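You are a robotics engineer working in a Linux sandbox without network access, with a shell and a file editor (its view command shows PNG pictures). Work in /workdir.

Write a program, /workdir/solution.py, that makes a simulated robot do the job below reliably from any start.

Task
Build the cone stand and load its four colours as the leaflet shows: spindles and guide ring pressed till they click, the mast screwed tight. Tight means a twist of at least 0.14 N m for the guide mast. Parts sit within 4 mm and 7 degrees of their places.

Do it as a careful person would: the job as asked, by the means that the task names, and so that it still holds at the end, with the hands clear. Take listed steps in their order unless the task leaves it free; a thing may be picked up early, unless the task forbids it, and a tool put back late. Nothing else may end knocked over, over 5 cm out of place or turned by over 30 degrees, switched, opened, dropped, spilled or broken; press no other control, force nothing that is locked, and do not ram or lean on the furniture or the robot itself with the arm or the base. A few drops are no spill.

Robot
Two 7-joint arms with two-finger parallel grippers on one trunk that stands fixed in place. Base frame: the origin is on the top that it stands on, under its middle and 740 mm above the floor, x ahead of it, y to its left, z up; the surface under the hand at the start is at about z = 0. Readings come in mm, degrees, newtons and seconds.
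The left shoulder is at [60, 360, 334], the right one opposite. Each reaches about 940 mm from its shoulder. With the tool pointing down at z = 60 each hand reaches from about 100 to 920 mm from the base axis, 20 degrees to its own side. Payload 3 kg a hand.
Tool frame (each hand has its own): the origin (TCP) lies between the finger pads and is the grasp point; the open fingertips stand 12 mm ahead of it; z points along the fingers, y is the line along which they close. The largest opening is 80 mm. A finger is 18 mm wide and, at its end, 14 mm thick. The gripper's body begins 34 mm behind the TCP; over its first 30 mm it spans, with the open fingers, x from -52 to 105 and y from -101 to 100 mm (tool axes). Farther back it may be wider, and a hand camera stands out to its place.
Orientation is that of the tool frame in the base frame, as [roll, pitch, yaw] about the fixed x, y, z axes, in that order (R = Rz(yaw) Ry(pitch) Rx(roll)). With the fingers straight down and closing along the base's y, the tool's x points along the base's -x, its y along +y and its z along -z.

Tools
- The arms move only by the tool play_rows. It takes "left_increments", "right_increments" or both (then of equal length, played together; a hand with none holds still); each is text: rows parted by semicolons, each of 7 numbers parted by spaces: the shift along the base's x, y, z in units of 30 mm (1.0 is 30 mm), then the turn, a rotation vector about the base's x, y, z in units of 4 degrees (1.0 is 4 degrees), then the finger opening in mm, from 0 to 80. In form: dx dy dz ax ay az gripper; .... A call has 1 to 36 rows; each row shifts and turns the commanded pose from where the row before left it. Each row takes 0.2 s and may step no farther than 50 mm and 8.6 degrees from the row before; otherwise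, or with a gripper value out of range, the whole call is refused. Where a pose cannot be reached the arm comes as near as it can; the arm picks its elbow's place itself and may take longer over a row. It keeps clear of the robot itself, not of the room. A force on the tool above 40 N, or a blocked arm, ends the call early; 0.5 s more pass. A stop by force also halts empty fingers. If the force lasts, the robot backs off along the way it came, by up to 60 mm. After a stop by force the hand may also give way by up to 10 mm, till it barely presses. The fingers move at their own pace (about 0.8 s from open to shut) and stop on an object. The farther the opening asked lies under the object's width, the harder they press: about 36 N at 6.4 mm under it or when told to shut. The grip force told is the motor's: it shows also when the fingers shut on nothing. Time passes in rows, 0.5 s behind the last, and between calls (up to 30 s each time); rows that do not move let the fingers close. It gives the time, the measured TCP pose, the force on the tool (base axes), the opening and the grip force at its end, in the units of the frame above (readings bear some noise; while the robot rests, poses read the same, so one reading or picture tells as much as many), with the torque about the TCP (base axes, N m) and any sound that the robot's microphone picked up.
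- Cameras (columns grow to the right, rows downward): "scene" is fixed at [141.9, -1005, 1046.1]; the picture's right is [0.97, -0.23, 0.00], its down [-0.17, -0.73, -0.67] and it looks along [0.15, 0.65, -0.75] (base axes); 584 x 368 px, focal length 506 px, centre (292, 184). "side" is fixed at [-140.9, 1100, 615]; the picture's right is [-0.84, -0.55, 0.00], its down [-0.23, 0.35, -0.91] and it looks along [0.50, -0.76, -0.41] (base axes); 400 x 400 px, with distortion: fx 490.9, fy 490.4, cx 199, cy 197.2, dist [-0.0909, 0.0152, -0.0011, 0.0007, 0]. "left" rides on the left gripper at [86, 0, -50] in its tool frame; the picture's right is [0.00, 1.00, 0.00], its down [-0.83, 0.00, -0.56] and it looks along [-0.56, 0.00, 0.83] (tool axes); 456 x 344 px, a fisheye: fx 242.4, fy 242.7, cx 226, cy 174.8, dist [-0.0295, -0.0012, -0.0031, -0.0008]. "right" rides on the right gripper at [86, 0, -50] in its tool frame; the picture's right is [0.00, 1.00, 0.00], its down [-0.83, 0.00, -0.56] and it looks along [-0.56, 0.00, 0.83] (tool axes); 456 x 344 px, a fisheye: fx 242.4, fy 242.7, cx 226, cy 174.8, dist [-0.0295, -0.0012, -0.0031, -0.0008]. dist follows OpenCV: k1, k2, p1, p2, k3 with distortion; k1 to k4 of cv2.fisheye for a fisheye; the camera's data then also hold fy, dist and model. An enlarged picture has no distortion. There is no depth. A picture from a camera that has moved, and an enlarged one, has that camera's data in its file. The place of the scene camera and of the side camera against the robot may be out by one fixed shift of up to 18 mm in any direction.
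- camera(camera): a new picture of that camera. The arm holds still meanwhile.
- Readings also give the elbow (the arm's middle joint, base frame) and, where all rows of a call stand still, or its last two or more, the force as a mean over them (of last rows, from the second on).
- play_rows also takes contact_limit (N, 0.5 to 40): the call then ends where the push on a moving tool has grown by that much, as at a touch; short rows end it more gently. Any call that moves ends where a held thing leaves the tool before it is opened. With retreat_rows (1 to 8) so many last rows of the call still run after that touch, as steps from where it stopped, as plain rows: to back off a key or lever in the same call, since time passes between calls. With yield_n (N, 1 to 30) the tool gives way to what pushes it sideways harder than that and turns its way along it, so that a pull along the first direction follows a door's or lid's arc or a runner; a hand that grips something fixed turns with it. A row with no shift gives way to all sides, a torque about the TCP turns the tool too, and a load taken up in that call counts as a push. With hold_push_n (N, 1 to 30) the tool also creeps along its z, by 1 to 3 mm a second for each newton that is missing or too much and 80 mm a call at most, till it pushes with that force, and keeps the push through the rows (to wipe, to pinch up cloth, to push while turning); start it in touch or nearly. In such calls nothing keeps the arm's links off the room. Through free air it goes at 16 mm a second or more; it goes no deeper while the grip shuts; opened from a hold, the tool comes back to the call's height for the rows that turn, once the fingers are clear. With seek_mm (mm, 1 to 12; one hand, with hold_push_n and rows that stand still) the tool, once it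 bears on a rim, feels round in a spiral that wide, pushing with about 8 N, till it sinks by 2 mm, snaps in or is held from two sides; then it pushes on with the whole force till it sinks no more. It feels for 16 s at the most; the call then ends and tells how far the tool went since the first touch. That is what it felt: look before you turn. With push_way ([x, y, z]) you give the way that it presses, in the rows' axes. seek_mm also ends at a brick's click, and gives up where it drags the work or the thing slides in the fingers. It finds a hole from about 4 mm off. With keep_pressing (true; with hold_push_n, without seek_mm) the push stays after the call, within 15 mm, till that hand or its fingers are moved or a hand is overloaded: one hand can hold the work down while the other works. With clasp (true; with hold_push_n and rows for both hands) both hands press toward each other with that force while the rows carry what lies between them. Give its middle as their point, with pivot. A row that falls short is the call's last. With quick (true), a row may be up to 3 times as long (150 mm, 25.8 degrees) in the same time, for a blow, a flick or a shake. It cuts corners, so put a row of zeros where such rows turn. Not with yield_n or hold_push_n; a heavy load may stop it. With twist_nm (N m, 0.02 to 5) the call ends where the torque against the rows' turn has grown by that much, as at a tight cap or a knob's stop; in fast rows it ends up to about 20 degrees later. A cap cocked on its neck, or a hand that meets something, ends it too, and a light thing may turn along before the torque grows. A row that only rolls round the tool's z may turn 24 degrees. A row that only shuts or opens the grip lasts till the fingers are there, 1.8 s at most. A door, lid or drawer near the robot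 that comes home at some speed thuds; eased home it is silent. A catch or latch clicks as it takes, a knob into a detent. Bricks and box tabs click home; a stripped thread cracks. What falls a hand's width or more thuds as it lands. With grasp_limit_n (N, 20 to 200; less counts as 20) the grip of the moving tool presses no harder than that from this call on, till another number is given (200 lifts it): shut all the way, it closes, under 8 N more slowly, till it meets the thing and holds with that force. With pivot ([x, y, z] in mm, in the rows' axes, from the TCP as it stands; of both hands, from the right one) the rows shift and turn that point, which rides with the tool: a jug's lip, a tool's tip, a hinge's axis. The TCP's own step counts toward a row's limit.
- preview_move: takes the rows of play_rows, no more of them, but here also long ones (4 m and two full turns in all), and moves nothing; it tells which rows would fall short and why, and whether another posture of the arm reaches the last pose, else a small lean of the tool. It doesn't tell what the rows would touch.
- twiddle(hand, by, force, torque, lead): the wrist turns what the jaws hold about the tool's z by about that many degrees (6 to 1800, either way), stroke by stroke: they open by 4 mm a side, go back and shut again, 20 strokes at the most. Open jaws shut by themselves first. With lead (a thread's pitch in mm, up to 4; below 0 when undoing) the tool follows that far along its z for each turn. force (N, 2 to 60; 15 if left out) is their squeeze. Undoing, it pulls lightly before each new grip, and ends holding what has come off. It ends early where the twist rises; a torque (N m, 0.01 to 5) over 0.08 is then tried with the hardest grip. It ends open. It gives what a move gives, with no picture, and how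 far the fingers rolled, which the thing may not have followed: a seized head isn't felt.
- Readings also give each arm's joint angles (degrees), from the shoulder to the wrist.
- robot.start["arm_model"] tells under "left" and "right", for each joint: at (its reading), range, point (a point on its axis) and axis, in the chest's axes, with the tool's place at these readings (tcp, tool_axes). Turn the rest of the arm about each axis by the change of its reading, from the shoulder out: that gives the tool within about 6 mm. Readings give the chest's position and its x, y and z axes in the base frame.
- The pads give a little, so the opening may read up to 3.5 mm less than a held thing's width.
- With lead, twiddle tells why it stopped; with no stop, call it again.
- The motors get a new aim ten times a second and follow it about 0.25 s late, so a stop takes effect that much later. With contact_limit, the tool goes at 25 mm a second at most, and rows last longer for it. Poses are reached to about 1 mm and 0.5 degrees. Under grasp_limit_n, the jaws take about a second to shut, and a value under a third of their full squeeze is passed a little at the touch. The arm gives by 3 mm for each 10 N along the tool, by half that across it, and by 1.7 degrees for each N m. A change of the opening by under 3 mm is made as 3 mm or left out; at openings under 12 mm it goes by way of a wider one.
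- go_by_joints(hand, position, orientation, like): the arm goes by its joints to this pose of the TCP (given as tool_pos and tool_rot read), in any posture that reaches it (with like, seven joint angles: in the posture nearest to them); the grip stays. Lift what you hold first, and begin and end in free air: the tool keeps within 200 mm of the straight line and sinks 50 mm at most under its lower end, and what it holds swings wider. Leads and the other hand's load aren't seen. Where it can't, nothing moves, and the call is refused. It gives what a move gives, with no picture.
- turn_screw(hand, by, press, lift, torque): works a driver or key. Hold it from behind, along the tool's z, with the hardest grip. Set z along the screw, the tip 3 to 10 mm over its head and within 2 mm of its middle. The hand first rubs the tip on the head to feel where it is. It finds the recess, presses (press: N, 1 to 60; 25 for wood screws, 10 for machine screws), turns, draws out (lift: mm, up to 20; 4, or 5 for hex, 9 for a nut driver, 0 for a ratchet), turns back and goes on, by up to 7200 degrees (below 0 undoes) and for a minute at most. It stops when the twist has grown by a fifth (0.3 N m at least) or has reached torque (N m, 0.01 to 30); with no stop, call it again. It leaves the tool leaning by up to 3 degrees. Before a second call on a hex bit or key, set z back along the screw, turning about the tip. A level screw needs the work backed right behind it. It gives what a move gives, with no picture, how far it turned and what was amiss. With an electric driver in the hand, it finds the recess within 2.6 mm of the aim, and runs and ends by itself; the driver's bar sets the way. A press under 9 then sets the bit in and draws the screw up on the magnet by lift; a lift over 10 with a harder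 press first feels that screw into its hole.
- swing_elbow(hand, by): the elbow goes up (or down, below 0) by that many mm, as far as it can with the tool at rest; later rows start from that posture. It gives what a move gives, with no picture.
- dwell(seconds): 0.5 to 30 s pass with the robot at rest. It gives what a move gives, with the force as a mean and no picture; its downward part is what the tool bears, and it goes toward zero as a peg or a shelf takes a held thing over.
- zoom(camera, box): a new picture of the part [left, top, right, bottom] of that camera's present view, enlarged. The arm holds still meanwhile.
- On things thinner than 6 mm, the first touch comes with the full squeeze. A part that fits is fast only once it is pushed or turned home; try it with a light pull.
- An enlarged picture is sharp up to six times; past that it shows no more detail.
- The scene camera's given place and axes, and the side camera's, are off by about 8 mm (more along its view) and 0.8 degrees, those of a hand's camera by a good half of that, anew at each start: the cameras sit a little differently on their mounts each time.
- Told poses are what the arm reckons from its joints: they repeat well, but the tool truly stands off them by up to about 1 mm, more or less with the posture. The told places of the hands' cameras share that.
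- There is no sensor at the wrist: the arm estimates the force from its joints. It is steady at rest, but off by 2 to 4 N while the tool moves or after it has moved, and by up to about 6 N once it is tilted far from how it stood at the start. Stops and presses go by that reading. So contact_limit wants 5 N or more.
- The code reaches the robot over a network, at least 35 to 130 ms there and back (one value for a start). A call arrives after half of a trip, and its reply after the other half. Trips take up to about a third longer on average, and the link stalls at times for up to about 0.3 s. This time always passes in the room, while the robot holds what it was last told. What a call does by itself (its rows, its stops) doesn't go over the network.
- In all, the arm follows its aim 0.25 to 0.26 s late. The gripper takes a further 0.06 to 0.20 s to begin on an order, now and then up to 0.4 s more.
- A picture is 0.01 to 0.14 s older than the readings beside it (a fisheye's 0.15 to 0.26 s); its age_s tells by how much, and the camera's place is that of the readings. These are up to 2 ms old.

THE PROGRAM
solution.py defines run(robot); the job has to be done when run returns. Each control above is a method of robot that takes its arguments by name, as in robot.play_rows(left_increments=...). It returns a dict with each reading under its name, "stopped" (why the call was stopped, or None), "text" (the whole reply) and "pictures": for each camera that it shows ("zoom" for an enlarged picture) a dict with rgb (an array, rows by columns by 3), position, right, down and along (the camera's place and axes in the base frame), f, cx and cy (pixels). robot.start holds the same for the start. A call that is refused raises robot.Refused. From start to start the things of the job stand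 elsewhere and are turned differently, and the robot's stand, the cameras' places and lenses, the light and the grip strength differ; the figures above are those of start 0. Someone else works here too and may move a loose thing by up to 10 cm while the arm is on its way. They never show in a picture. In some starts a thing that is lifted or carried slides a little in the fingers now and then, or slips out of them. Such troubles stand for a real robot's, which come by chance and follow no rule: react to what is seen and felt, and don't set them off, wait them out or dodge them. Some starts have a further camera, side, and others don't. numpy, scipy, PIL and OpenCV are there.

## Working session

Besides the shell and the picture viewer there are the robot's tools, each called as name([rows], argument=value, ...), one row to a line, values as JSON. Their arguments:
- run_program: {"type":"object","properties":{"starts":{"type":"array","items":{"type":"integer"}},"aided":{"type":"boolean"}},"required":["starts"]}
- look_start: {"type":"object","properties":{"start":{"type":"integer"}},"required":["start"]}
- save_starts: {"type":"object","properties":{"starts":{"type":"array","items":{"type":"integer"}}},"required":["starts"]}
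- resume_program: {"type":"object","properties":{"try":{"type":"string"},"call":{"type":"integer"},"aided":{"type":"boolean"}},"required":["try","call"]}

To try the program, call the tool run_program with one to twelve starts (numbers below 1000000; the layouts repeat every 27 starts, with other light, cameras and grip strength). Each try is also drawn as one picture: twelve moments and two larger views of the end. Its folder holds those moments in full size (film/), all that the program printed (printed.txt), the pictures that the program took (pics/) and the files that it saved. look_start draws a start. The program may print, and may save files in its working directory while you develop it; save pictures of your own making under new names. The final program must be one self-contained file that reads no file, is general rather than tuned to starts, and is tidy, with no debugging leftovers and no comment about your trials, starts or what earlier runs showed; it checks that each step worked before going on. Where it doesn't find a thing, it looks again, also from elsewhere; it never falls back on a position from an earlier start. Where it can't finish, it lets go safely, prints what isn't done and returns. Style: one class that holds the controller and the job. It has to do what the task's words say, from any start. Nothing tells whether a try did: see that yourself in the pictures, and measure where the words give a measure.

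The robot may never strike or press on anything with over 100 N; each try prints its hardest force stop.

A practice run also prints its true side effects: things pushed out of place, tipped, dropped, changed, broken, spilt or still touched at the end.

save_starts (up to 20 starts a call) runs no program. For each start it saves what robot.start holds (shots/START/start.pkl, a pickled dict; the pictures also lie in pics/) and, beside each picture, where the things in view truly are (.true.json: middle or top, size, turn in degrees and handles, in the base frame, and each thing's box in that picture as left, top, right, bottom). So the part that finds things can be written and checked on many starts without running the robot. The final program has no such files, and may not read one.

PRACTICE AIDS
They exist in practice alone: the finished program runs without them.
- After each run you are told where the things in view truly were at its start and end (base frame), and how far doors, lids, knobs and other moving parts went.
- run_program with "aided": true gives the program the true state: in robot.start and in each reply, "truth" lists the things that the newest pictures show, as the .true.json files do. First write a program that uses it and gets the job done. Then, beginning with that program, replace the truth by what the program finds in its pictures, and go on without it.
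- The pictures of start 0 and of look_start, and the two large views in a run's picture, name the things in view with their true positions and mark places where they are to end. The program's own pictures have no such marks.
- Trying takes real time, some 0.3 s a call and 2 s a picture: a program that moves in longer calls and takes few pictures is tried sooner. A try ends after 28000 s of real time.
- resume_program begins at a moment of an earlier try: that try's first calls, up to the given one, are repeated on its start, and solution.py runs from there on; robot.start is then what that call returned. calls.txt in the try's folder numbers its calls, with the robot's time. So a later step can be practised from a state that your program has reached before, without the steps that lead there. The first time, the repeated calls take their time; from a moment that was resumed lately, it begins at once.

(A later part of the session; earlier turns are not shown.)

```bash
cd /workdir; cat src/50_plan.py
```

```text
    # ------------------------------------------------------------------ choosing grips and placings

    def grip_pose(self, thing, grip):
        """The pose of a grip (heading, lean, height along the part, opening)."""
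        pose = np.array([0, 0, 0, grip.heading, grip.lean], float)
        pose[:3] = thing.foot + grip.along * thing.axis - self.axes(pose) @ PINCH
        return self.off_ground(pose, grip.opening)

    def fingertips(self, pose, opening):
        corners = [[x, side * y, 12] for x in (-9, 9) for side in (-1, 1) for y in (0, opening / 2, opening / 2 + 14)]
        return pose[:3] + corners @ self.axes(pose).T

    def off_ground(self, pose, opening):
        """The pose, raised till the fingertips are clear of the table and the slabs, and the heel of the table."""
        tips, heel = self.fingertips(pose, opening), pose[:3] + self.axes(pose) @ HEEL
        return self.raised(pose, max(0, self.ground(tips) + 2.2 - tips[:, 2].min(), 3.5 - heel[2]))

    def hover_height(self, thing, pose):
        """The height over a grip from which the part is looked at."""
        spheres = self.placed(thing.kind, thing.foot, thing.axis)
        return max((spheres[:, 2] + spheres[:, 3]).max() + 38, 120, pose[2] + 50)

    def way_out(self, hand, thing, pose):
        """The change of pose for each mm that a hand rises from a grip: straight up, but away from its arm's base."""
        outward = (pose[:3] - self.arms[hand].foot)[:2]
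        cramped = thing.place is None and np.linalg.norm(outward) < 200
        return np.array([*(0.6 * cramped * self.unit(outward)), 1, 0, 0])

    def holding(self, thing, along, place, axes):
        """How a part lies in the tool frame once the fingers have centred it."""
        axis = self.unit(thing.axis @ axes * [1, 0, 1])
        foot = (thing.foot + along * thing.axis - place) @ axes * [1, 0, 1] - along * axis
        return SimpleNamespace(thing=thing, foot=foot, axis=axis, spoke=thing.spoke @ axes)

    @staticmethod
    def carried(held, place, axes):
        """The foot and axis of a held part in the base frame."""
        return place + axes @ held.foot, axes @ held.axis

    @staticmethod
    def lean_for(held, place):
        """The hand's lean at which a held part has the tilt that a place asks for."""
        slant = np.degrees(np.arctan2(held.axis[0], -held.axis[2]))
        return slant - np.sign(slant) * place.tilt

    def held_pose(self, held, place, heading, foot):
        """The pose that brings a held part's foot to a point; the ring's spokes go square to the plate."""
        pose = np.array([0, 0, 0, heading, self.lean_for(held, place)])
        if held.thing.kind == "ring":
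            pose[3] += self.wrap(self.slabs["plate"][2] - self.bearing(self.axes(pose) @ held.spoke), 45)
        pose[:3] = foot - self.axes(pose) @ held.foot
        return pose

    def place_poses(self, held, place, heading):
        """The pose over a place and the one at which the part is let go."""
        last = self.held_pose(held, place, heading, self.at(place, place.home))
        over = self.raised(last, place.entry - place.home + 32)
        if held.thing.kind == "pad" and place is held.thing.goal:
            last[2] = PAD_RELEASE
        return over, self.off_ground(last, PARTS[held.thing.kind]["opening"])

    def suits(self, held, place):
        """Whether a part can be put in a place as it lies in the fingers."""
        only_stood_up = not place.tilt and (place is not held.thing.goal or held.thing.kind in PIN_IN_BLOCK)
        return abs(self.lean_for(held, place)) <= (65 if only_stood_up else 45)

    def finishes(self, held):
        """Whether a part can also be made fast as it lies in the fingers. The mast is turned about the tool's axis."""
        lean = abs(self.lean_for(held, held.thing.goal))
        if held.thing.kind == "mast":
            return lean <= 3 and abs(held.foot[0]) < 8 and 140 < held.foot[2] < 169
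        return lean <= 45

    def free_spots(self, hand, thing, near, room):
        """Points of the table with this much room round them, in easy reach of a hand, the best first."""
        spheres, spots = np.vstack([self.slab_spheres(), self.standing([thing])]), []
        for point in itertools.product(range(240, 541, 50), range(-575, 576, 50)):
            gap = (np.linalg.norm(spheres[:, :2] - point, axis=1) - spheres[:, 3]).min()
            if gap > room and 330 < self.apart(point, self.arms[hand].foot) < 620 and self.apart(point, near) > 50:
                spots.append((max(0, room + 70 - gap) + 0.1 * self.apart(point, near), point))
        return [np.array([*point, 0.0]) for _, point in sorted(spots)]

    def lying_places(self, hand, held, near, spheres):
        """Places to lay a part, each with a heading, from which it can be taken at the slant that stands it up."""
        part = PARTS[held.thing.kind]
        (height, tilt), half = part["lying"], part["outline"][-1][1] / 2
        for spot in self.free_spots(hand, held.thing, near, half + 20):
            for heading in range(0, 360, 60):
                outward = -self.yawed(heading)[:, 0]
                again = np.array([*(spot + (part["grips"][0] - half) * outward)[:2], height + 12, heading, 42.0])
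                if self.cost(hand, held.thing, self.raised(again, 100), again, spheres, part["opening"])[0] < 15:
                    place = self.new_place("table", (spot - half * outward)[:2], height + 60, height, tilt)
                    yield place, [heading + 180 * (held.axis[0] > 0)]

    def destinations(self, hand, held, near, spheres):
        """Groups of places, each with the hand's headings: the part's seat, places to stand it, places to lay it."""
        thing = held.thing
        yield [(thing.goal, self.slabs["plate"][2] + np.arange(0, 360, 45 if thing.kind == "ring" else 15))]
        if thing.kind in PIN_IN_BLOCK:
            yield [(self.slot(thing.kind, hole), self.slabs["block"][2] + np.arange(0, 360, 30))
                   for hole in self.empty_holes("block")]
        else:
            yield [(self.new_place("table", spot[:2], 45, 0), np.arange(0, 360, 30))
                   for spot in self.free_spots(hand, thing, near, 105 if thing.kind == "ring" else 65)[:4]]
        if PARTS[thing.kind]["lying"]:
            yield itertools.islice(self.lying_places(hand, held, near, spheres), 8)

    def cost(self, hand, thing, over, last, spheres, opening):
        """What speaks against going straight down from one pose to another, and the joint angles at the first."""
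        poses = self.between(hand, over, last, (1, 0.75, 0.4, 0), False)
        gap, below = self.sweep(hand, poses[:1], None, spheres, opening)
        if gap > 1:
            more, angles = self.sweep(hand, poses[1:], below, spheres, opening)
            gap = min(gap, more)
        if gap <= 1:
            return np.inf, None
        column = self.arms[self.other(hand)].foot
        crowding = max(0, 280 - self.apart(last, column)) * (1.0 if abs(last[1]) > abs(column[1]) else 0.4)
        repeats = sum(12 + 25 * (abs(self.wrap(last[3] - old[3])) < 25) for used, old in thing.tried
                      if used == hand and self.apart(last, old) < 40)
        strain = max(self.strain(hand, below), self.strain(hand, angles))
        steepness = max(0, last[4] - 45, 2 * (FACE_ON_LEAN - last[4]))
        return 2 * max(0, 15 - gap) + strain + steepness + crowding + repeats, angles

    def placings(self, hand, held, near, spheres):
        """The ways (cost, place, heading, pose over the place) to put a held part down, the best first."""
        for rank, group in enumerate(self.destinations(hand, held, near, spheres)):
            ways, detours = [], rank or not self.finishes(held)
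            for place, headings in group:
                for heading in headings if self.suits(held, place) else ():
                    over, last = self.place_poses(held, place, heading)
                    cost = self.cost(hand, held.thing, over, last, spheres, PARTS[held.thing.kind]["opening"])[0]
                    if cost < np.inf:
                        ways.append((DETOUR * detours + cost, place, heading, over))
            yield from sorted(ways, key=lambda way: way[0])[:6]

    def ways_to_grip(self, thing):
        """The grips (heading, along, opening) that may do for a part, each with what speaks against it."""
        part, tilt = PARTS[thing.kind], self.tilt(thing.axis)
        first = self.bearing(thing.axis) if tilt else 0 if thing.place is None else self.slabs[thing.place.slab][2]
        for turn in range(0, 360, 15):
            skew = np.sin(np.radians(tilt)) * abs(self.wrap(turn, 180))
            for rank, along in enumerate(part["grips"] if tilt else part["grips"][:1]) if skew < 46 else ():
                yield first + turn, along, part["opening"] + 10 * (skew > 31), skew + 10 * rank
                if skew < 16 and thing.place is None:
                    yield first + turn, along, 2 * self.radius(thing.kind, along) + 9, skew + 10 * rank + 15

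    def grips(self, hand, thing, lean, spheres):
        """The grips with which a hand at this lean can close on a part and has room to square it, the best first."""
        own, found = self.placed(thing.kind, thing.foot, thing.axis), []
        near = spheres[np.linalg.norm(spheres[:, :3] - thing.foot, axis=1) < 330]
        for heading, along, opening, dislike in self.ways_to_grip(thing):
            grip = SimpleNamespace(hand=hand, heading=heading, lean=lean, along=along, opening=min(opening, 80))
            pose = self.grip_pose(thing, grip)
            grip.way = self.way_out(hand, thing, pose)
            depth = (thing.foot + along * thing.axis)[2] - self.fingertips(pose, 0)[:, 2].min()
            if (depth < 2 or any(self.hand_gap(pose + up * grip.way, own, grip.opening) < 1 for up in (0, 15, 35))
                    or self.hand_gap(pose, near, grip.opening) < 1):
                continue
            grip.over = pose + (self.hover_height(thing, pose) - pose[2]) * grip.way
            grip.held = self.holding(thing, along, pose[:3], self.axes(pose))
            turned = self.placed(thing.kind, *self.carried(grip.held, pose[:3], self.axes(pose)))
            if min(self.gap(turned, near), self.gap((turned + own) / 2, near)) < min(0, self.gap(own, near)) - 3:
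                continue
            if lean > 40 and self.solve(hand, grip.over) is None:
                grip.over, dislike = pose + 50 * grip.way, dislike + 10
            cost, grip.angles = self.cost(hand, thing, grip.over, pose, spheres, grip.opening)
            grip.cost = cost + dislike + 10 * max(0, 5.5 - depth) * (thing.kind != "pad")
            found.append(grip)
        return sorted((grip for grip in found if grip.cost < np.inf), key=lambda grip: grip.cost)

    def scene_for(self, hand, thing):
        """What a hand that goes for a part must keep off, once the other arm is parked."""
        return self.surroundings(hand, [thing], self.parked_angles(self.other(hand), thing.foot))

    def choose_grip(self, thing):
        """The grip with which a part can best be taken up and brought to its seat or nearer to that; else None."""
        upright, least, best, placings = self.tilt(thing.axis) == 0, np.inf, None, {}
        scenes = {hand: self.scene_for(hand, thing) for hand in HANDS}
        leans = (0, 12, 22, 32, 42, -12, -22) + (50,) * (upright and thing.kind != "pad")
        starts = [((0.4 * abs(lean) + 0.01 * lean ** 2 if upright else 0.1 * (42 - lean)) + 4 * (lean < 0)
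                   + 6 * (self.arms[hand].facing is not None), hand, lean) for hand in HANDS for lean in leans]
        for prior, hand, lean in sorted(starts):
            for grip in self.grips(hand, thing, lean, scenes[hand])[:4 if upright else 10] if prior < least else ():
                key = (hand, grip.along, round(self.lean_for(grip.held, thing.goal) / 5))
                if prior + grip.cost < least and key not in placings:
                    placings[key] = list(itertools.islice(self.placings(hand, grip.held, thing.foot, scenes[hand]), 2))
                for cost, _, _, target in placings.get(key, ()):
                    if prior + grip.cost + cost < least and all(
                            self.route(hand, grip.over, grip.angles, goal, scenes[hand], load)[0] is not None
                            for goal, load in ((self.home(hand), None), (target, self.load(grip.held)))):
                        least, best = prior + grip.cost + cost, grip
        return best

    def push_ways(self, thing):
        """The ways to push a fallen part: any if it is flat, else along its length or a slab's edge that guides it."""
        if not PARTS[thing.kind]["lying"]:
            return self.slabs["plate"][2] + np.arange(0, 360, 30)
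        own = self.bearing(thing.axis)
        guides = [self.wrap(self.slabs[name][2] - own, 90) for name in SLABS]
        return [own + turn + back for turn in (0, *guides) for back in (0, 180) if abs(turn) < 25]

    def freeing_shifts(self, thing):
        """The shifts that are open to a fallen part and end where it can be gripped."""
        own, moved = self.placed(thing.kind, thing.foot, thing.axis), copy.copy(thing)
        work = np.vstack([self.slab_spheres(), self.standing([thing])])
        scenes = {hand: self.scene_for(hand, thing) for hand in HANDS}
        for way in self.push_ways(thing):
            reachable = 0
            for shift in np.outer(range(10, 240, 10), self.yawed(way)[:, 0]):
                if any(self.gap(own + [*shift, 0], others) < min(0, self.gap(own, others)) - 3
                       for others in (work, *scenes.values())):
                    break
                moved.foot = thing.foot + shift
                reachable += any(self.grips(hand, moved, lean, scenes[hand]) for lean in (42, 22, 0) for hand in HANDS)
                if reachable == 2:
                    yield shift
                    break

    def push_points(self, thing, way):
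        """Where the fingertips may take on a part: low behind it, or else, unless it is flat, bearing on its top.

        With each point come the marks that the fingers have to cover, so that they do not pass the part by.
        """
        own = self.placed(thing.kind, thing.foot, thing.axis)
        rear = min(own, key=lambda sphere: sphere[:3] @ way - sphere[3])
        behind = (rear[:3] - (rear[3] + 24) * way) * [1, 1, 0] + (self.ground(rear[None, :3]) + 3.5) * UP
        tops = own[::2, :3] + (own[::2, 3:] - 4) * UP if PARTS[thing.kind]["lying"] else []
        return ([(behind, self.beads(rear[:3], rear[:3] - 60 * way, 0, 3))],
                [(top, np.array([[*top, 0]])) for top in tops])

    def new_push(self, hand, point, heading, lean, stroke, finger=0):
        """A stroke that begins with the lowest edge of the shut fingertips, or of one open finger, at a point."""
        opening, pose = HOOK_OPENING if finger else PUSH_OPENING, np.array([0, 0, 0, heading, lean], float)
        pose[:3] = point - self.axes(pose) @ [-9 * np.sign(lean), finger * (opening / 2 + 7), 12]
        return SimpleNamespace(hand=hand, point=point, pose=pose, stroke=np.r_[stroke, 0, 0], opening=opening)

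    def push_cost(self, thing, push, spheres):
        """What speaks against coming down to a push, making its stroke and rising from its end."""
        hand, poses = push.hand, np.linspace(push.pose, push.pose + push.stroke, 9)
        near = spheres[np.linalg.norm(spheres[:, :3] - poses[4, :3], axis=1) < 260 + np.linalg.norm(push.stroke)]
        if any(self.hand_gap(pose, near, push.opening) < 1
               or self.ground(self.fingertips(pose, push.opening)) >= push.point[2] for pose in poses):
            return np.inf
        first, last = (self.way_out(hand, thing, pose) for pose in poses[[0, -1]])
        rising = poses[-1] + np.outer((0.3, 0.6, 1), PUSH_HOVER * last)
        if self.sweep(hand, [*poses, *rising], None, spheres, push.opening)[0] < 1:
            return np.inf
        return self.cost(hand, thing, push.pose + PUSH_HOVER * first, push.pose, spheres, push.opening)[0]

    def pushes(self, thing, stroke, on_top):
        """The pushes with the shut fingertips, behind a part or on its top, that have room and have not been tried."""
        points = [(point, marks) for point, marks in self.push_points(thing, self.unit(stroke))[on_top]
                  if all(self.apart(point, at) > 7 for at in thing.pushed_at)]
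        aside = np.cross(self.unit(stroke), UP)
        turns = sorted(range(0, 360, 15), key=lambda turn: abs(self.wrap(turn, 90)))
        for lean, hand in itertools.product((0, 12, -12, 24, -24, 36, -36, 50), HANDS):
            spheres = self.scene_for(hand, thing)
            for turn, offset, (point, marks) in itertools.product(turns, (0, 3, -3, 6, -6, 9, -9), points):
                push = self.new_push(hand, point + offset * aside, self.bearing(stroke) + turn, lean, stroke)
                if self.hand_gap(push.pose, marks, push.opening) < 1 and self.push_cost(thing, push, spheres) < np.inf:
                    push.point = point
                    yield push

    def hooks(self, pad, stroke):
        """The ways to draw a pad toward the wrist with one fingertip in its hole, the best first."""
        ways, hole = [], pad.foot + HOOK_HEIGHT * pad.axis
        for hand in HANDS:
            spheres = self.scene_for(hand, pad)
            for turn, lean, finger in itertools.product(range(-54, 55, 6), HOOK_LEANS, (1, -1)):
                push = self.new_push(hand, hole, self.bearing(-stroke) + turn, lean, stroke, finger)
                ways.append((self.push_cost(pad, push, spheres) + abs(turn) / 10, push))
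        return [push for cost, push in sorted(ways, key=lambda way: way[0]) if cost < np.inf]

    def choose_push(self, thing):
        """A push or a drag that brings a fallen part all or some of the way to a grip; else None."""
        shifts = sorted(self.freeing_shifts(thing), key=np.linalg.norm)
        strokes = shifts + [length * self.unit(shift) for length in (45, 20)[:1 + (thing.kind == "pad")]
                            for shift in shifts if np.linalg.norm(shift) > length]
        drags = (push for stroke in strokes if thing.kind == "pad" for push in self.hooks(thing, stroke))
        pushes = (push for on_top in (False, True) for stroke in strokes for push in self.pushes(thing, stroke, on_top))
        return next(itertools.chain(drags, pushes), None)

    def choose_placing(self, hand, to_seat=True):
        """The place, the heading and the pose over it for the part that a hand holds; None if there is no way."""
        held, pose, spheres = self.arms[hand].held, self.pose(hand), self.surroundings(hand)
        for _, place, heading, over in self.placings(hand, held, pose, spheres):
            if ((to_seat or place is not held.thing.goal)
                    and self.route(hand, pose, self.joints(hand), over, spheres, self.load(held))[0] is not None):
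                return place, heading, over
        return None
```

```bash
cd /workdir; cat src/60_job.py
```

```text
    # ------------------------------------------------------------------ taking parts up

    def holder(self, thing):
        return next((hand for hand in HANDS if self.arms[hand].held and self.arms[hand].held.thing is thing), None)

    def held_foot(self, hand):
        return self.carried(self.arms[hand].held, *self.measured(hand))[0]

    def fit_spokes(self, view, ring):
        """The way of one of the ring's spokes, from its eight eyes, and how well they fit."""
        frame = self.frame_along(ring.axis)
        eyes = np.vstack([self.circle(self.yawed(angle) @ [EYE_CIRCLE, 0, EYE_TOP], radius, 12)
                          for angle in range(0, 360, 45) for radius in (2, 5)])
        edges = np.c_[ring.foot + eyes[:, :3] @ frame.T, eyes[:, 3:] @ frame.T]
        _, turned, score = self.match([(view, edges[self.in_sight(view, edges[:, :3])])], ring.foot,
                                      [*self.level_freedoms(1.5), [0, 0, 0, *(24 * ring.axis)]])
        return turned @ frame[:, 0], score

    def look_closely(self, hand, thing):
        """Measures a part that the hand hovers over."""
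        part = PARTS[thing.kind]
        middle = self.middle(thing.kind, thing.foot, thing.axis)
        view = self.look(hand, middle, part["frame"])
        tilt = self.tilt(thing.axis)
        freedoms = self.level_freedoms(12, 8 * (tilt > 30)) + self.tips(thing.axis, 6) * (0 < tilt <= 30)
        foot, axis, score = self.recognise([view], thing, thing.foot, thing.axis, freedoms)
        if score < 0.9 * part["sure"]:
            self.forget(thing, middle)
            raise self.Trouble("the %s is not where it was" % thing.name)
        thing.foot, thing.axis = foot, axis
        if thing.kind == "ring":
            thing.spoke, score = self.fit_spokes(view, thing)
            if score < 0.4:
                raise self.Trouble("the ring's spokes are not clear")

    def make_push(self, thing, push):
        """Sets the fingertips to a part, feeling for the hole if one is to hook a pad, and draws them along."""
        hand, pose, hooks = push.hand, push.pose, push.opening == HOOK_OPENING
        way, expected = self.way_out(hand, thing, pose), thing.foot
        thing.pushed_at.append(push.point)
        thing.tried.append((hand, pose))
        self.park(self.other(hand), thing.foot)
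        self.arms[hand].opening = push.opening
        self.travel(hand, pose + PUSH_HOVER * way)
        if hooks:
            self.look_closely(hand, thing)
            pose = pose + [*(thing.foot - expected), 0, 0]
        for aside in HOOK_DABS if hooks else (0,):
            self.descend(hand, pose + [*(aside * self.axes(pose)[:, 1]), 0, 0], 6, way)
            left = self.pose(hand)[2] - pose[2]
            if left < 2.5:
                break
        if left < 8:
            self.nudge(hand, -np.clip(left - 1, 0, 2.5) * UP)
            self.glide(hand, self.pose(hand) + push.stroke, contact_limit=15)
            thing.foot = thing.foot + push.stroke[:3]
        self.glide(hand, self.pose(hand) + PUSH_HOVER * self.way_out(hand, thing, self.pose(hand)), speed=15.0)

    def push_free(self, thing):
        """Gets a fallen part out of a tight spot with the fingertips, if it can. It is then looked for anew."""
        fallen = thing.place is None and (self.tilt(thing.axis) > 60 or not PARTS[thing.kind]["lying"])
        push = self.choose_push(thing) if fallen else None
        if push is not None:
            self.make_push(thing, push)
        self.forget(thing, self.middle(thing.kind, thing.foot, thing.axis))

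    def approach(self, thing):
        """Brings a hand over a part, following it if it has been moved. Returns the grip and its pose."""
        for _ in range(4):
            grip, expected = self.choose_grip(thing), thing.foot
            if grip is None:
                if thing.hemmed_in or self.apart(thing.foot, self.slabs["plate"]) < SLABS["plate"]["half"][0]:
                    self.push_free(thing)
                thing.hemmed_in = True
                raise self.Trouble("no hand could get at the %s" % thing.name)
            hand, opening = grip.hand, grip.opening
            thing.tried.append((hand, grip.over))
            self.park(self.other(hand), thing.foot)
            self.arms[hand].opening = opening
            self.travel(hand, grip.over)
            self.refresh(self.look(hand))
            if self.apart(thing.foot, expected) < 14:
                self.look_closely(hand, thing)
                pose = self.grip_pose(thing, grip)
                way_down = [pose + share * (grip.over[2] - pose[2]) * grip.way for share in (1, 0.5, 0.2, 0)]
                if self.sweep(hand, way_down, self.joints(hand), self.surroundings(hand, [thing]), opening)[0] > 0:
                    return grip, pose
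        raise self.Trouble("no hand got over the %s" % thing.name)

    def descend(self, hand, pose, contact_limit, way=STRAIGHT_UP):
        """Gets in line over a pose and goes down to it, or till the hand touches."""
        self.leg(hand, pose + max(self.pose(hand)[2] - pose[2] - 5, 10) * way)
        self.glide(hand, pose, contact_limit=contact_limit)

    def doubt(self, thing, reason):
        """Gives up a grip. A fallen part is measured anew before the next one."""
        if self.tilt(thing.axis):
            self.forget(thing, self.middle(thing.kind, thing.foot, thing.axis))
        raise self.Trouble(reason)

    def grasp(self, thing):
        """Closes a hand on a part where it is. Returns the grip."""
        grip, pose = self.approach(thing)
        hand, part = grip.hand, PARTS[thing.kind]
        self.descend(hand, pose, 12, grip.way)
        if not self.arrived(hand, pose):
            self.doubt(thing, "the %s hand met something on its way down to the %s" % (hand, thing.name))
        self.set_opening(hand, part["squeeze"])
        self.call("dwell", seconds=0.7)
        if thing.kind != "pad" and abs(self.state[hand + "_width"] + 1 - 2 * self.radius(thing.kind, grip.along)) > 6:
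            self.set_opening(hand, grip.opening)
            self.doubt(thing, "the fingers missed the %s" % thing.name)
        self.arms[hand].held = self.holding(thing, grip.along, *self.measured(hand))
        self.forget(thing, pose[:3])
        return grip

    def lose(self, hand):
        """Notes that the part has left the hand."""
        arm = self.arms[hand]
        thing, arm.held = arm.held.thing, None
        self.forget(thing, self.measured(hand)[0])
        raise self.Trouble("the %s slipped out of the %s hand" % (thing.name, hand))

    def check_grip(self, hand):
        """Makes sure that the fingers still have their part: by their opening or, for the soft pad, by sight."""
        held = self.arms[hand].held
        if held is not None and held.thing.kind == "pad":
            self.check_hold(hand)
        elif held is not None and self.call("dwell", seconds=1.0)[hand + "_width"] < 4:
            self.lose(hand)

    def check_hold(self, hand):
        """Looks at how the part lies in the fingers now."""
        held = self.arms[hand].held
        thing, (foot, axis) = held.thing, self.carried(held, *self.measured(hand))
        view = self.look(hand, self.middle(thing.kind, foot, axis), PARTS[thing.kind]["frame"] + 12)
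        if view.opening < 4:
            self.lose(hand)
        place, axes = view.tool
        closing, pinch = axes[:, 1], place + axes @ PINCH
        aside = [*(2 * closing), 0, 0, 0]
        foot, axis, _ = self.fit_part([view], thing, foot, axis, [aside, [0, 0, 30, 0, 0, 0]], reluctance=0.06)
        slides = [[*(8 * axis), 0, 0, 0], [*(5 * np.cross(closing, axis)), 0, 0, 0], [0, 0, 0, *(16 * closing)], aside]
        foot, axis, score = self.fit_part([view], thing, foot, axis, slides, pinch, reluctance=0.06)
        if thing.kind == "pad" and self.state[hand + "_grasp_force"] < PAD_GRIP:
            if score < 0.45 or (pinch - self.middle("pad", foot, axis))[2] > 14:
                self.lose(hand)
        if score < 0.4:
            if thing.kind != "pad":
                self.check_grip(hand)
            raise self.Trouble("it is not clear how the %s lies in the fingers" % thing.name)
        held.foot, held.axis = (foot - place) @ axes, axis @ axes

    # ------------------------------------------------------------------ putting parts down

    def present(self, hand, to_seat=True):
        """Brings the held part over a place and measures both. Returns the place and the heading."""
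        arm, held = self.arms[hand], self.arms[hand].held
        for _ in range(4):
            placing = self.choose_placing(hand, to_seat)
            if placing is None:
                self.travel(hand, self.home(hand, -arm.side * self.bearing(self.pose(hand)[:3] - arm.foot)))
                continue
            place, heading, over = placing
            held.thing.tried.append((hand, over))
            self.travel(hand, over)
            self.refresh(self.look(hand))
            self.check_hold(hand)
            now = self.place_poses(held, place, heading)[0]
            if self.suits(held, place) and self.apart(now, over) < 10 and abs(now[4] - over[4]) < 6:
                return place, heading
        raise self.Trouble("the %s could not be brought over its place" % held.thing.name)

    def sight_pin(self, hand, place):
        """Measures a held pin's tip and its hole in one picture, if the camera can take in both. Returns the hole."""
        held, hole = self.arms[hand].held, self.at(place, place.entry)
        foot, axis = self.carried(held, *self.measured(hand))
        view = self.look(hand, (foot + hole) / 2 + 8 * UP, 26)
        if not self.in_sight(view, hole):
            return hole
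        (tool, axes), freedoms = view.tool, self.level_freedoms(3)
        if self.pose(hand)[4] < FACE_ON_LEAN:
            freedoms = [[*(3 * axes[:, 1]), 0, 0, 0], [0, 0, 0, *(16 * axes[:, 1])]]
        foot, axis, score = self.fit_part([view], held.thing, foot, axis, freedoms, foot + (tool - foot) @ axis * axis,
                                          least_shown=0.15, reluctance=0.15)
        if score < 0.3:
            raise self.Trouble("the %s's tip is not clear" % held.thing.name)
        held.foot, held.axis = (foot - tool) @ axes, axis @ axes
        seen, score = self.fit_hole(view, hole, 4)
        return seen if score > GOOD_FIT else hole

    def nudge(self, hand, shift, count=1, **options):
        return self.rows(hand, [(np.asarray(shift, float) / count, np.zeros(3))] * count, **options)

    def lower(self, hand, place, heading, foot):
        """Lowers the held part straight down till its foot is at a point or it touches. Returns what is left."""
        self.descend(hand, self.held_pose(self.arms[hand].held, place, heading, foot), 10)
        return self.held_foot(hand)[2] - foot[2]

    def touch_off(self, hand, place, heading):
        """Learns how low a held pin hangs by setting it down beside its hole, where it does not hide that."""
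        held, spheres = self.arms[hand].held, self.standing()
        turns = (0, 50, -50, 180) if self.pose(hand)[4] > 0 else (90, -90)
        points = [self.at(place, place.entry) - self.yawed(heading + turn) @ [12, 0, 0] for turn in turns]
        beside = max(points, key=lambda point: min(
            10, self.hand_gap(self.held_pose(held, place, heading, point), spheres, self.state[hand + "_width"])))
        if self.lower(hand, place, heading, beside + 8 * UP) < 2:
            self.nudge(hand, -19 * UP, 12, contact_limit=7)
        error = self.held_foot(hand)[2] - beside[2]
        if not -9 < error < 14:
            raise self.Trouble("the %s did not touch down where it should" % held.thing.name)
        held.foot = held.foot - error * UP @ self.measured(hand)[1]
        self.nudge(hand, 4 * UP)

    def dabs(self, pose):
        """Offsets at which to feel for a hole. The more a hand leans, the less sure its camera is along its heading."""
        grid = DAB_STEP * np.array([(x + y % 2 / 2, 0.87 * y, 0) for x in range(-8, 9) for y in range(-4, 5)])
        order = np.argsort(np.linalg.norm(grid / [1 + (pose[4] / 32) ** 2, 1, 1], axis=1))
        return grid[order[:DAB_COUNT]] @ self.yawed(pose[3]).T

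    def enter_hole(self, hand, place, heading):
        """Sets a pin's tip into its hole, dabbing round the point where that is seen if need be."""
        if not FACE_ON_LEAN <= self.pose(hand)[4] <= END_ON_LEAN:
            self.touch_off(hand, place, heading)
        hole, name = self.sight_pin(hand, place), self.arms[hand].held.thing.name
        if self.lower(hand, place, heading, hole + 3 * UP) > 2:
            raise self.Trouble("the %s touched down early" % name)
        for offset in self.dabs(self.pose(hand)):
            for _ in range(2):
                miss = (hole + offset - self.held_foot(hand)) * [1, 1, 0]
                if np.linalg.norm(miss) > 0.6:
                    self.nudge(hand, miss)
            self.nudge(hand, (hole - self.held_foot(hand) - 4.5 * UP) * UP, 7, contact_limit=6)
            if self.held_foot(hand)[2] < hole[2] - 2.5:
                return
            self.nudge(hand, 3 * UP)
        raise self.Trouble("the %s did not find its hole" % name)

    def set_down(self, hand, place, heading):
        """Sets the held part into its hole, over its pin or onto the table."""
        held = self.arms[hand].held
        if held.thing.kind in PIN_IN_BLOCK and place.slab != "table":
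            self.enter_hole(hand, place, heading)
            self.nudge(hand, (max(place.home + 1, place.entry - 8) - self.held_foot(hand)[2]) * UP, 5, contact_limit=6)
        elif held.thing.kind == "ring" and place.slab != "table":
            self.lower(hand, place, heading, self.at(place, place.entry - 4))
        else:
            last = self.place_poses(held, place, heading)[1]
            if self.lower(hand, place, heading, self.carried(held, last[:3], self.axes(last))[0] - UP) > 13:
                raise self.Trouble("the %s did not go down to its place" % held.thing.name)

    def press_home(self, hand):
        """Pushes the held part down till it clicks."""
        thing = self.arms[hand].held.thing
        seeking = dict(seek_mm=4) if thing.kind == "ring" else {}
        for force in (22, 30, 30):
            text = self.rest(hand, 8, hold_push_n=force, push_way=[0, 0, -1], **seeking)["text"]
            thing.fast = any(sound in text.partition("heard")[2] for sound in ("snap", "click"))
            if thing.fast:
                return
        if self.held_foot(hand)[2] > thing.goal.entry - 5:
            raise self.Trouble("the %s did not go onto its seat" % thing.name)

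    def tighten(self, hand):
        """Screws the held mast in till the twist tells that it is tight; the fingers end open."""
        arm, mast = self.arms[hand], self.arms[hand].held.thing
        knob = mast.goal.home + PARTS["mast"]["grips"][0] + PINCH[2] + 2
        for turn in (360, 1800, 1800, 1800):
            reply = self.call("twiddle", hand=hand, by=turn, force=15, lead=MAST_PITCH, torque=MAST_TWIST)
            arm.aim, arm.opening = self.measured(hand), reply[hand + "_width"]
            mast.fast = "rose to the torque" in reply["text"]
            if mast.fast:
                return
            if abs(knob - arm.aim[0][2]) > 3:
                self.nudge(hand, (knob - arm.aim[0][2]) * UP, 4, contact_limit=8)

    def let_go(self, hand, place):
        """Opens the fingers round a part that is in its place and lifts the hand off it."""
        arm = self.arms[hand]
        thing, (foot, axis) = arm.held.thing, self.carried(arm.held, *self.measured(hand))
        arm.held = None
        if place.slab == "table":
            thing.foot, thing.axis = np.array([*foot[:2], place.home]), axis if place.tilt else UP
        else:
            self.put(thing, place)
        self.set_opening(hand, PARTS[thing.kind]["opening"])
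        pose = self.pose(hand)
        self.leg(hand, self.raised(pose, max(self.hover_height(thing, pose), 135) - pose[2]), speed=15.0)

    def check_seat(self, hand, thing):
        """Looks whether a part is on its seat and home."""
        seat = thing.goal
        view = self.look(hand, self.middle(thing.kind, thing.foot, UP), PARTS[thing.kind]["frame"] + 8)
        foot, _, score = self.fit_part([view], thing, self.at(seat, seat.home + 3), UP, self.level_freedoms(3, lift=12),
                                       reluctance=0.04)
        if score < 0.4:
            self.forget(thing, foot)
            raise self.Trouble("the %s is not on its seat" % thing.name)
        home = foot[2] < seat.home + 3
        thing.done = {"mast": home and thing.fast, "pad": True, "cone": home}.get(thing.kind, home or thing.fast)
        if not thing.done:
            thing.foot[2] = max(foot[2], seat.home)
            raise self.Trouble("the %s is not home" % thing.name)

    # ------------------------------------------------------------------ the job

    def advance(self, thing):
        """Takes a part from wherever it is onto its seat, or else to a place from which that can be done."""
        hand, place = self.holder(thing), None
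        if hand is None:
            if thing.foot is None:
                self.search(thing)
                if thing.place is thing.goal and thing.kind in ("pad", "cone"):
                    return self.check_seat(next(hand for hand in HANDS if self.arms[hand].facing is None), thing)
            start, grip = thing.place, self.grasp(thing)
            hand = grip.hand
            if start is thing.goal and thing.kind != "cone":
                place = start
            else:
                rise = 45 + (0 if start is None else start.entry - start.home)
                self.leg(hand, self.pose(hand) + rise * grip.way, speed=14.0)
        if place is None:
            self.check_hold(hand)
            place, heading = self.present(hand)
            self.set_down(hand, place, heading)
        final = place is thing.goal and self.finishes(self.arms[hand].held)
        if final and thing.kind == "mast":
            self.tighten(hand)
        elif final and thing.kind in ("spindle", "ring"):
            self.press_home(hand)
        self.let_go(hand, place)
        if final:
            self.check_seat(hand, thing)

    def back_off(self):
        """Lifts the working hand, with whatever it holds, clear of the work."""
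        for hand in HANDS:
            arm, pose = self.arms[hand], self.pose(hand)
            low = pose[2] if arm.held is None else min(pose[2], self.held_foot(hand)[2])
            if arm.facing is None and low < 200:
                with contextlib.suppress(self.Trouble):
                    self.glide(hand, self.raised(pose, max(CARRY_FLOOR - low, 0) + 20), contact_limit=20)
            elif arm.facing is None:
                self.straighten(hand)

    def persist(self, step, *arguments, until=lambda: True):
        """Does a step till it has worked, backing off each time that it fails."""
        for _ in range(MAX_ATTEMPTS):
            try:
                step(*arguments)
                if until():
                    return
            except self.Trouble as trouble:
                print("Trying again:", trouble)
                self.back_off()
        raise self.Stuck("too many attempts at one step")

    def assign_seats(self):
        """Gives each part its seat on the plate, the cones as the leaflet shows."""
        for kind, part in PARTS.items():
            things = [thing for thing in self.things if thing.kind == kind]
            if kind == "cone":
                things.sort(key=lambda cone: self.colour_plan.index(cone.tint))
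            for thing, point in zip(things, CORNERS if len(things) > 1 else [(0.0, 0.0)]):
                thing.goal = self.new_place("plate", point, part["entry"], part["home"])

    def next_part(self):
        """The part whose turn it is. Of one kind: a part under way, then the far seats, at last what was hemmed in."""
        return min((thing for thing in self.things if not thing.done), key=lambda thing: (
            list(PARTS).index(thing.kind), thing.foot is not None, thing.hemmed_in, *np.negative(thing.goal.point)))

    def build(self):
        """Finds everything, then fits the mast, the spindles, the pads, the cones and the ring, in that order."""
        self.persist(self.survey)
        self.assign_seats()
        for hand in reversed(HANDS):
            self.persist(self.calibrate, hand)
        self.review()
        for thing in self.things:
            if thing.foot is None:
                self.persist(self.search, thing)
        for count in range(len(self.things)):
            self.persist(lambda: self.advance(self.next_part()),
                         until=lambda: sum(thing.done for thing in self.things) > count)

    def clear_hand(self, hand):
        """Puts down what a hand may still hold and takes it away from the work."""
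        arm = self.arms[hand]
        if arm.held is not None:
            with contextlib.suppress(self.Trouble):
                place, heading = self.present(hand, to_seat=False)
                self.set_down(hand, place, heading)
                self.let_go(hand, place)
        if arm.held is not None:
            pose = self.pose(hand)
            self.glide(hand, self.raised(pose, 14 - pose[2]), contact_limit=8)
            arm.held = None
            self.set_opening(hand, 80)
        if arm.facing is None:
            self.withdraw(hand)

    def run(self):
        try:
            self.build()
        except self.Stuck as reason:
            print("Stopping:", reason)
        for hand in HANDS:
            with contextlib.suppress(self.Trouble):
                self.clear_hand(hand)
        undone = [thing.name for thing in self.things if not thing.done]
        print("Not done: " + ", ".join(undone) if undone else "The cone stand is built and loaded.")


def run(robot):
    ConeStand(robot).run()
```

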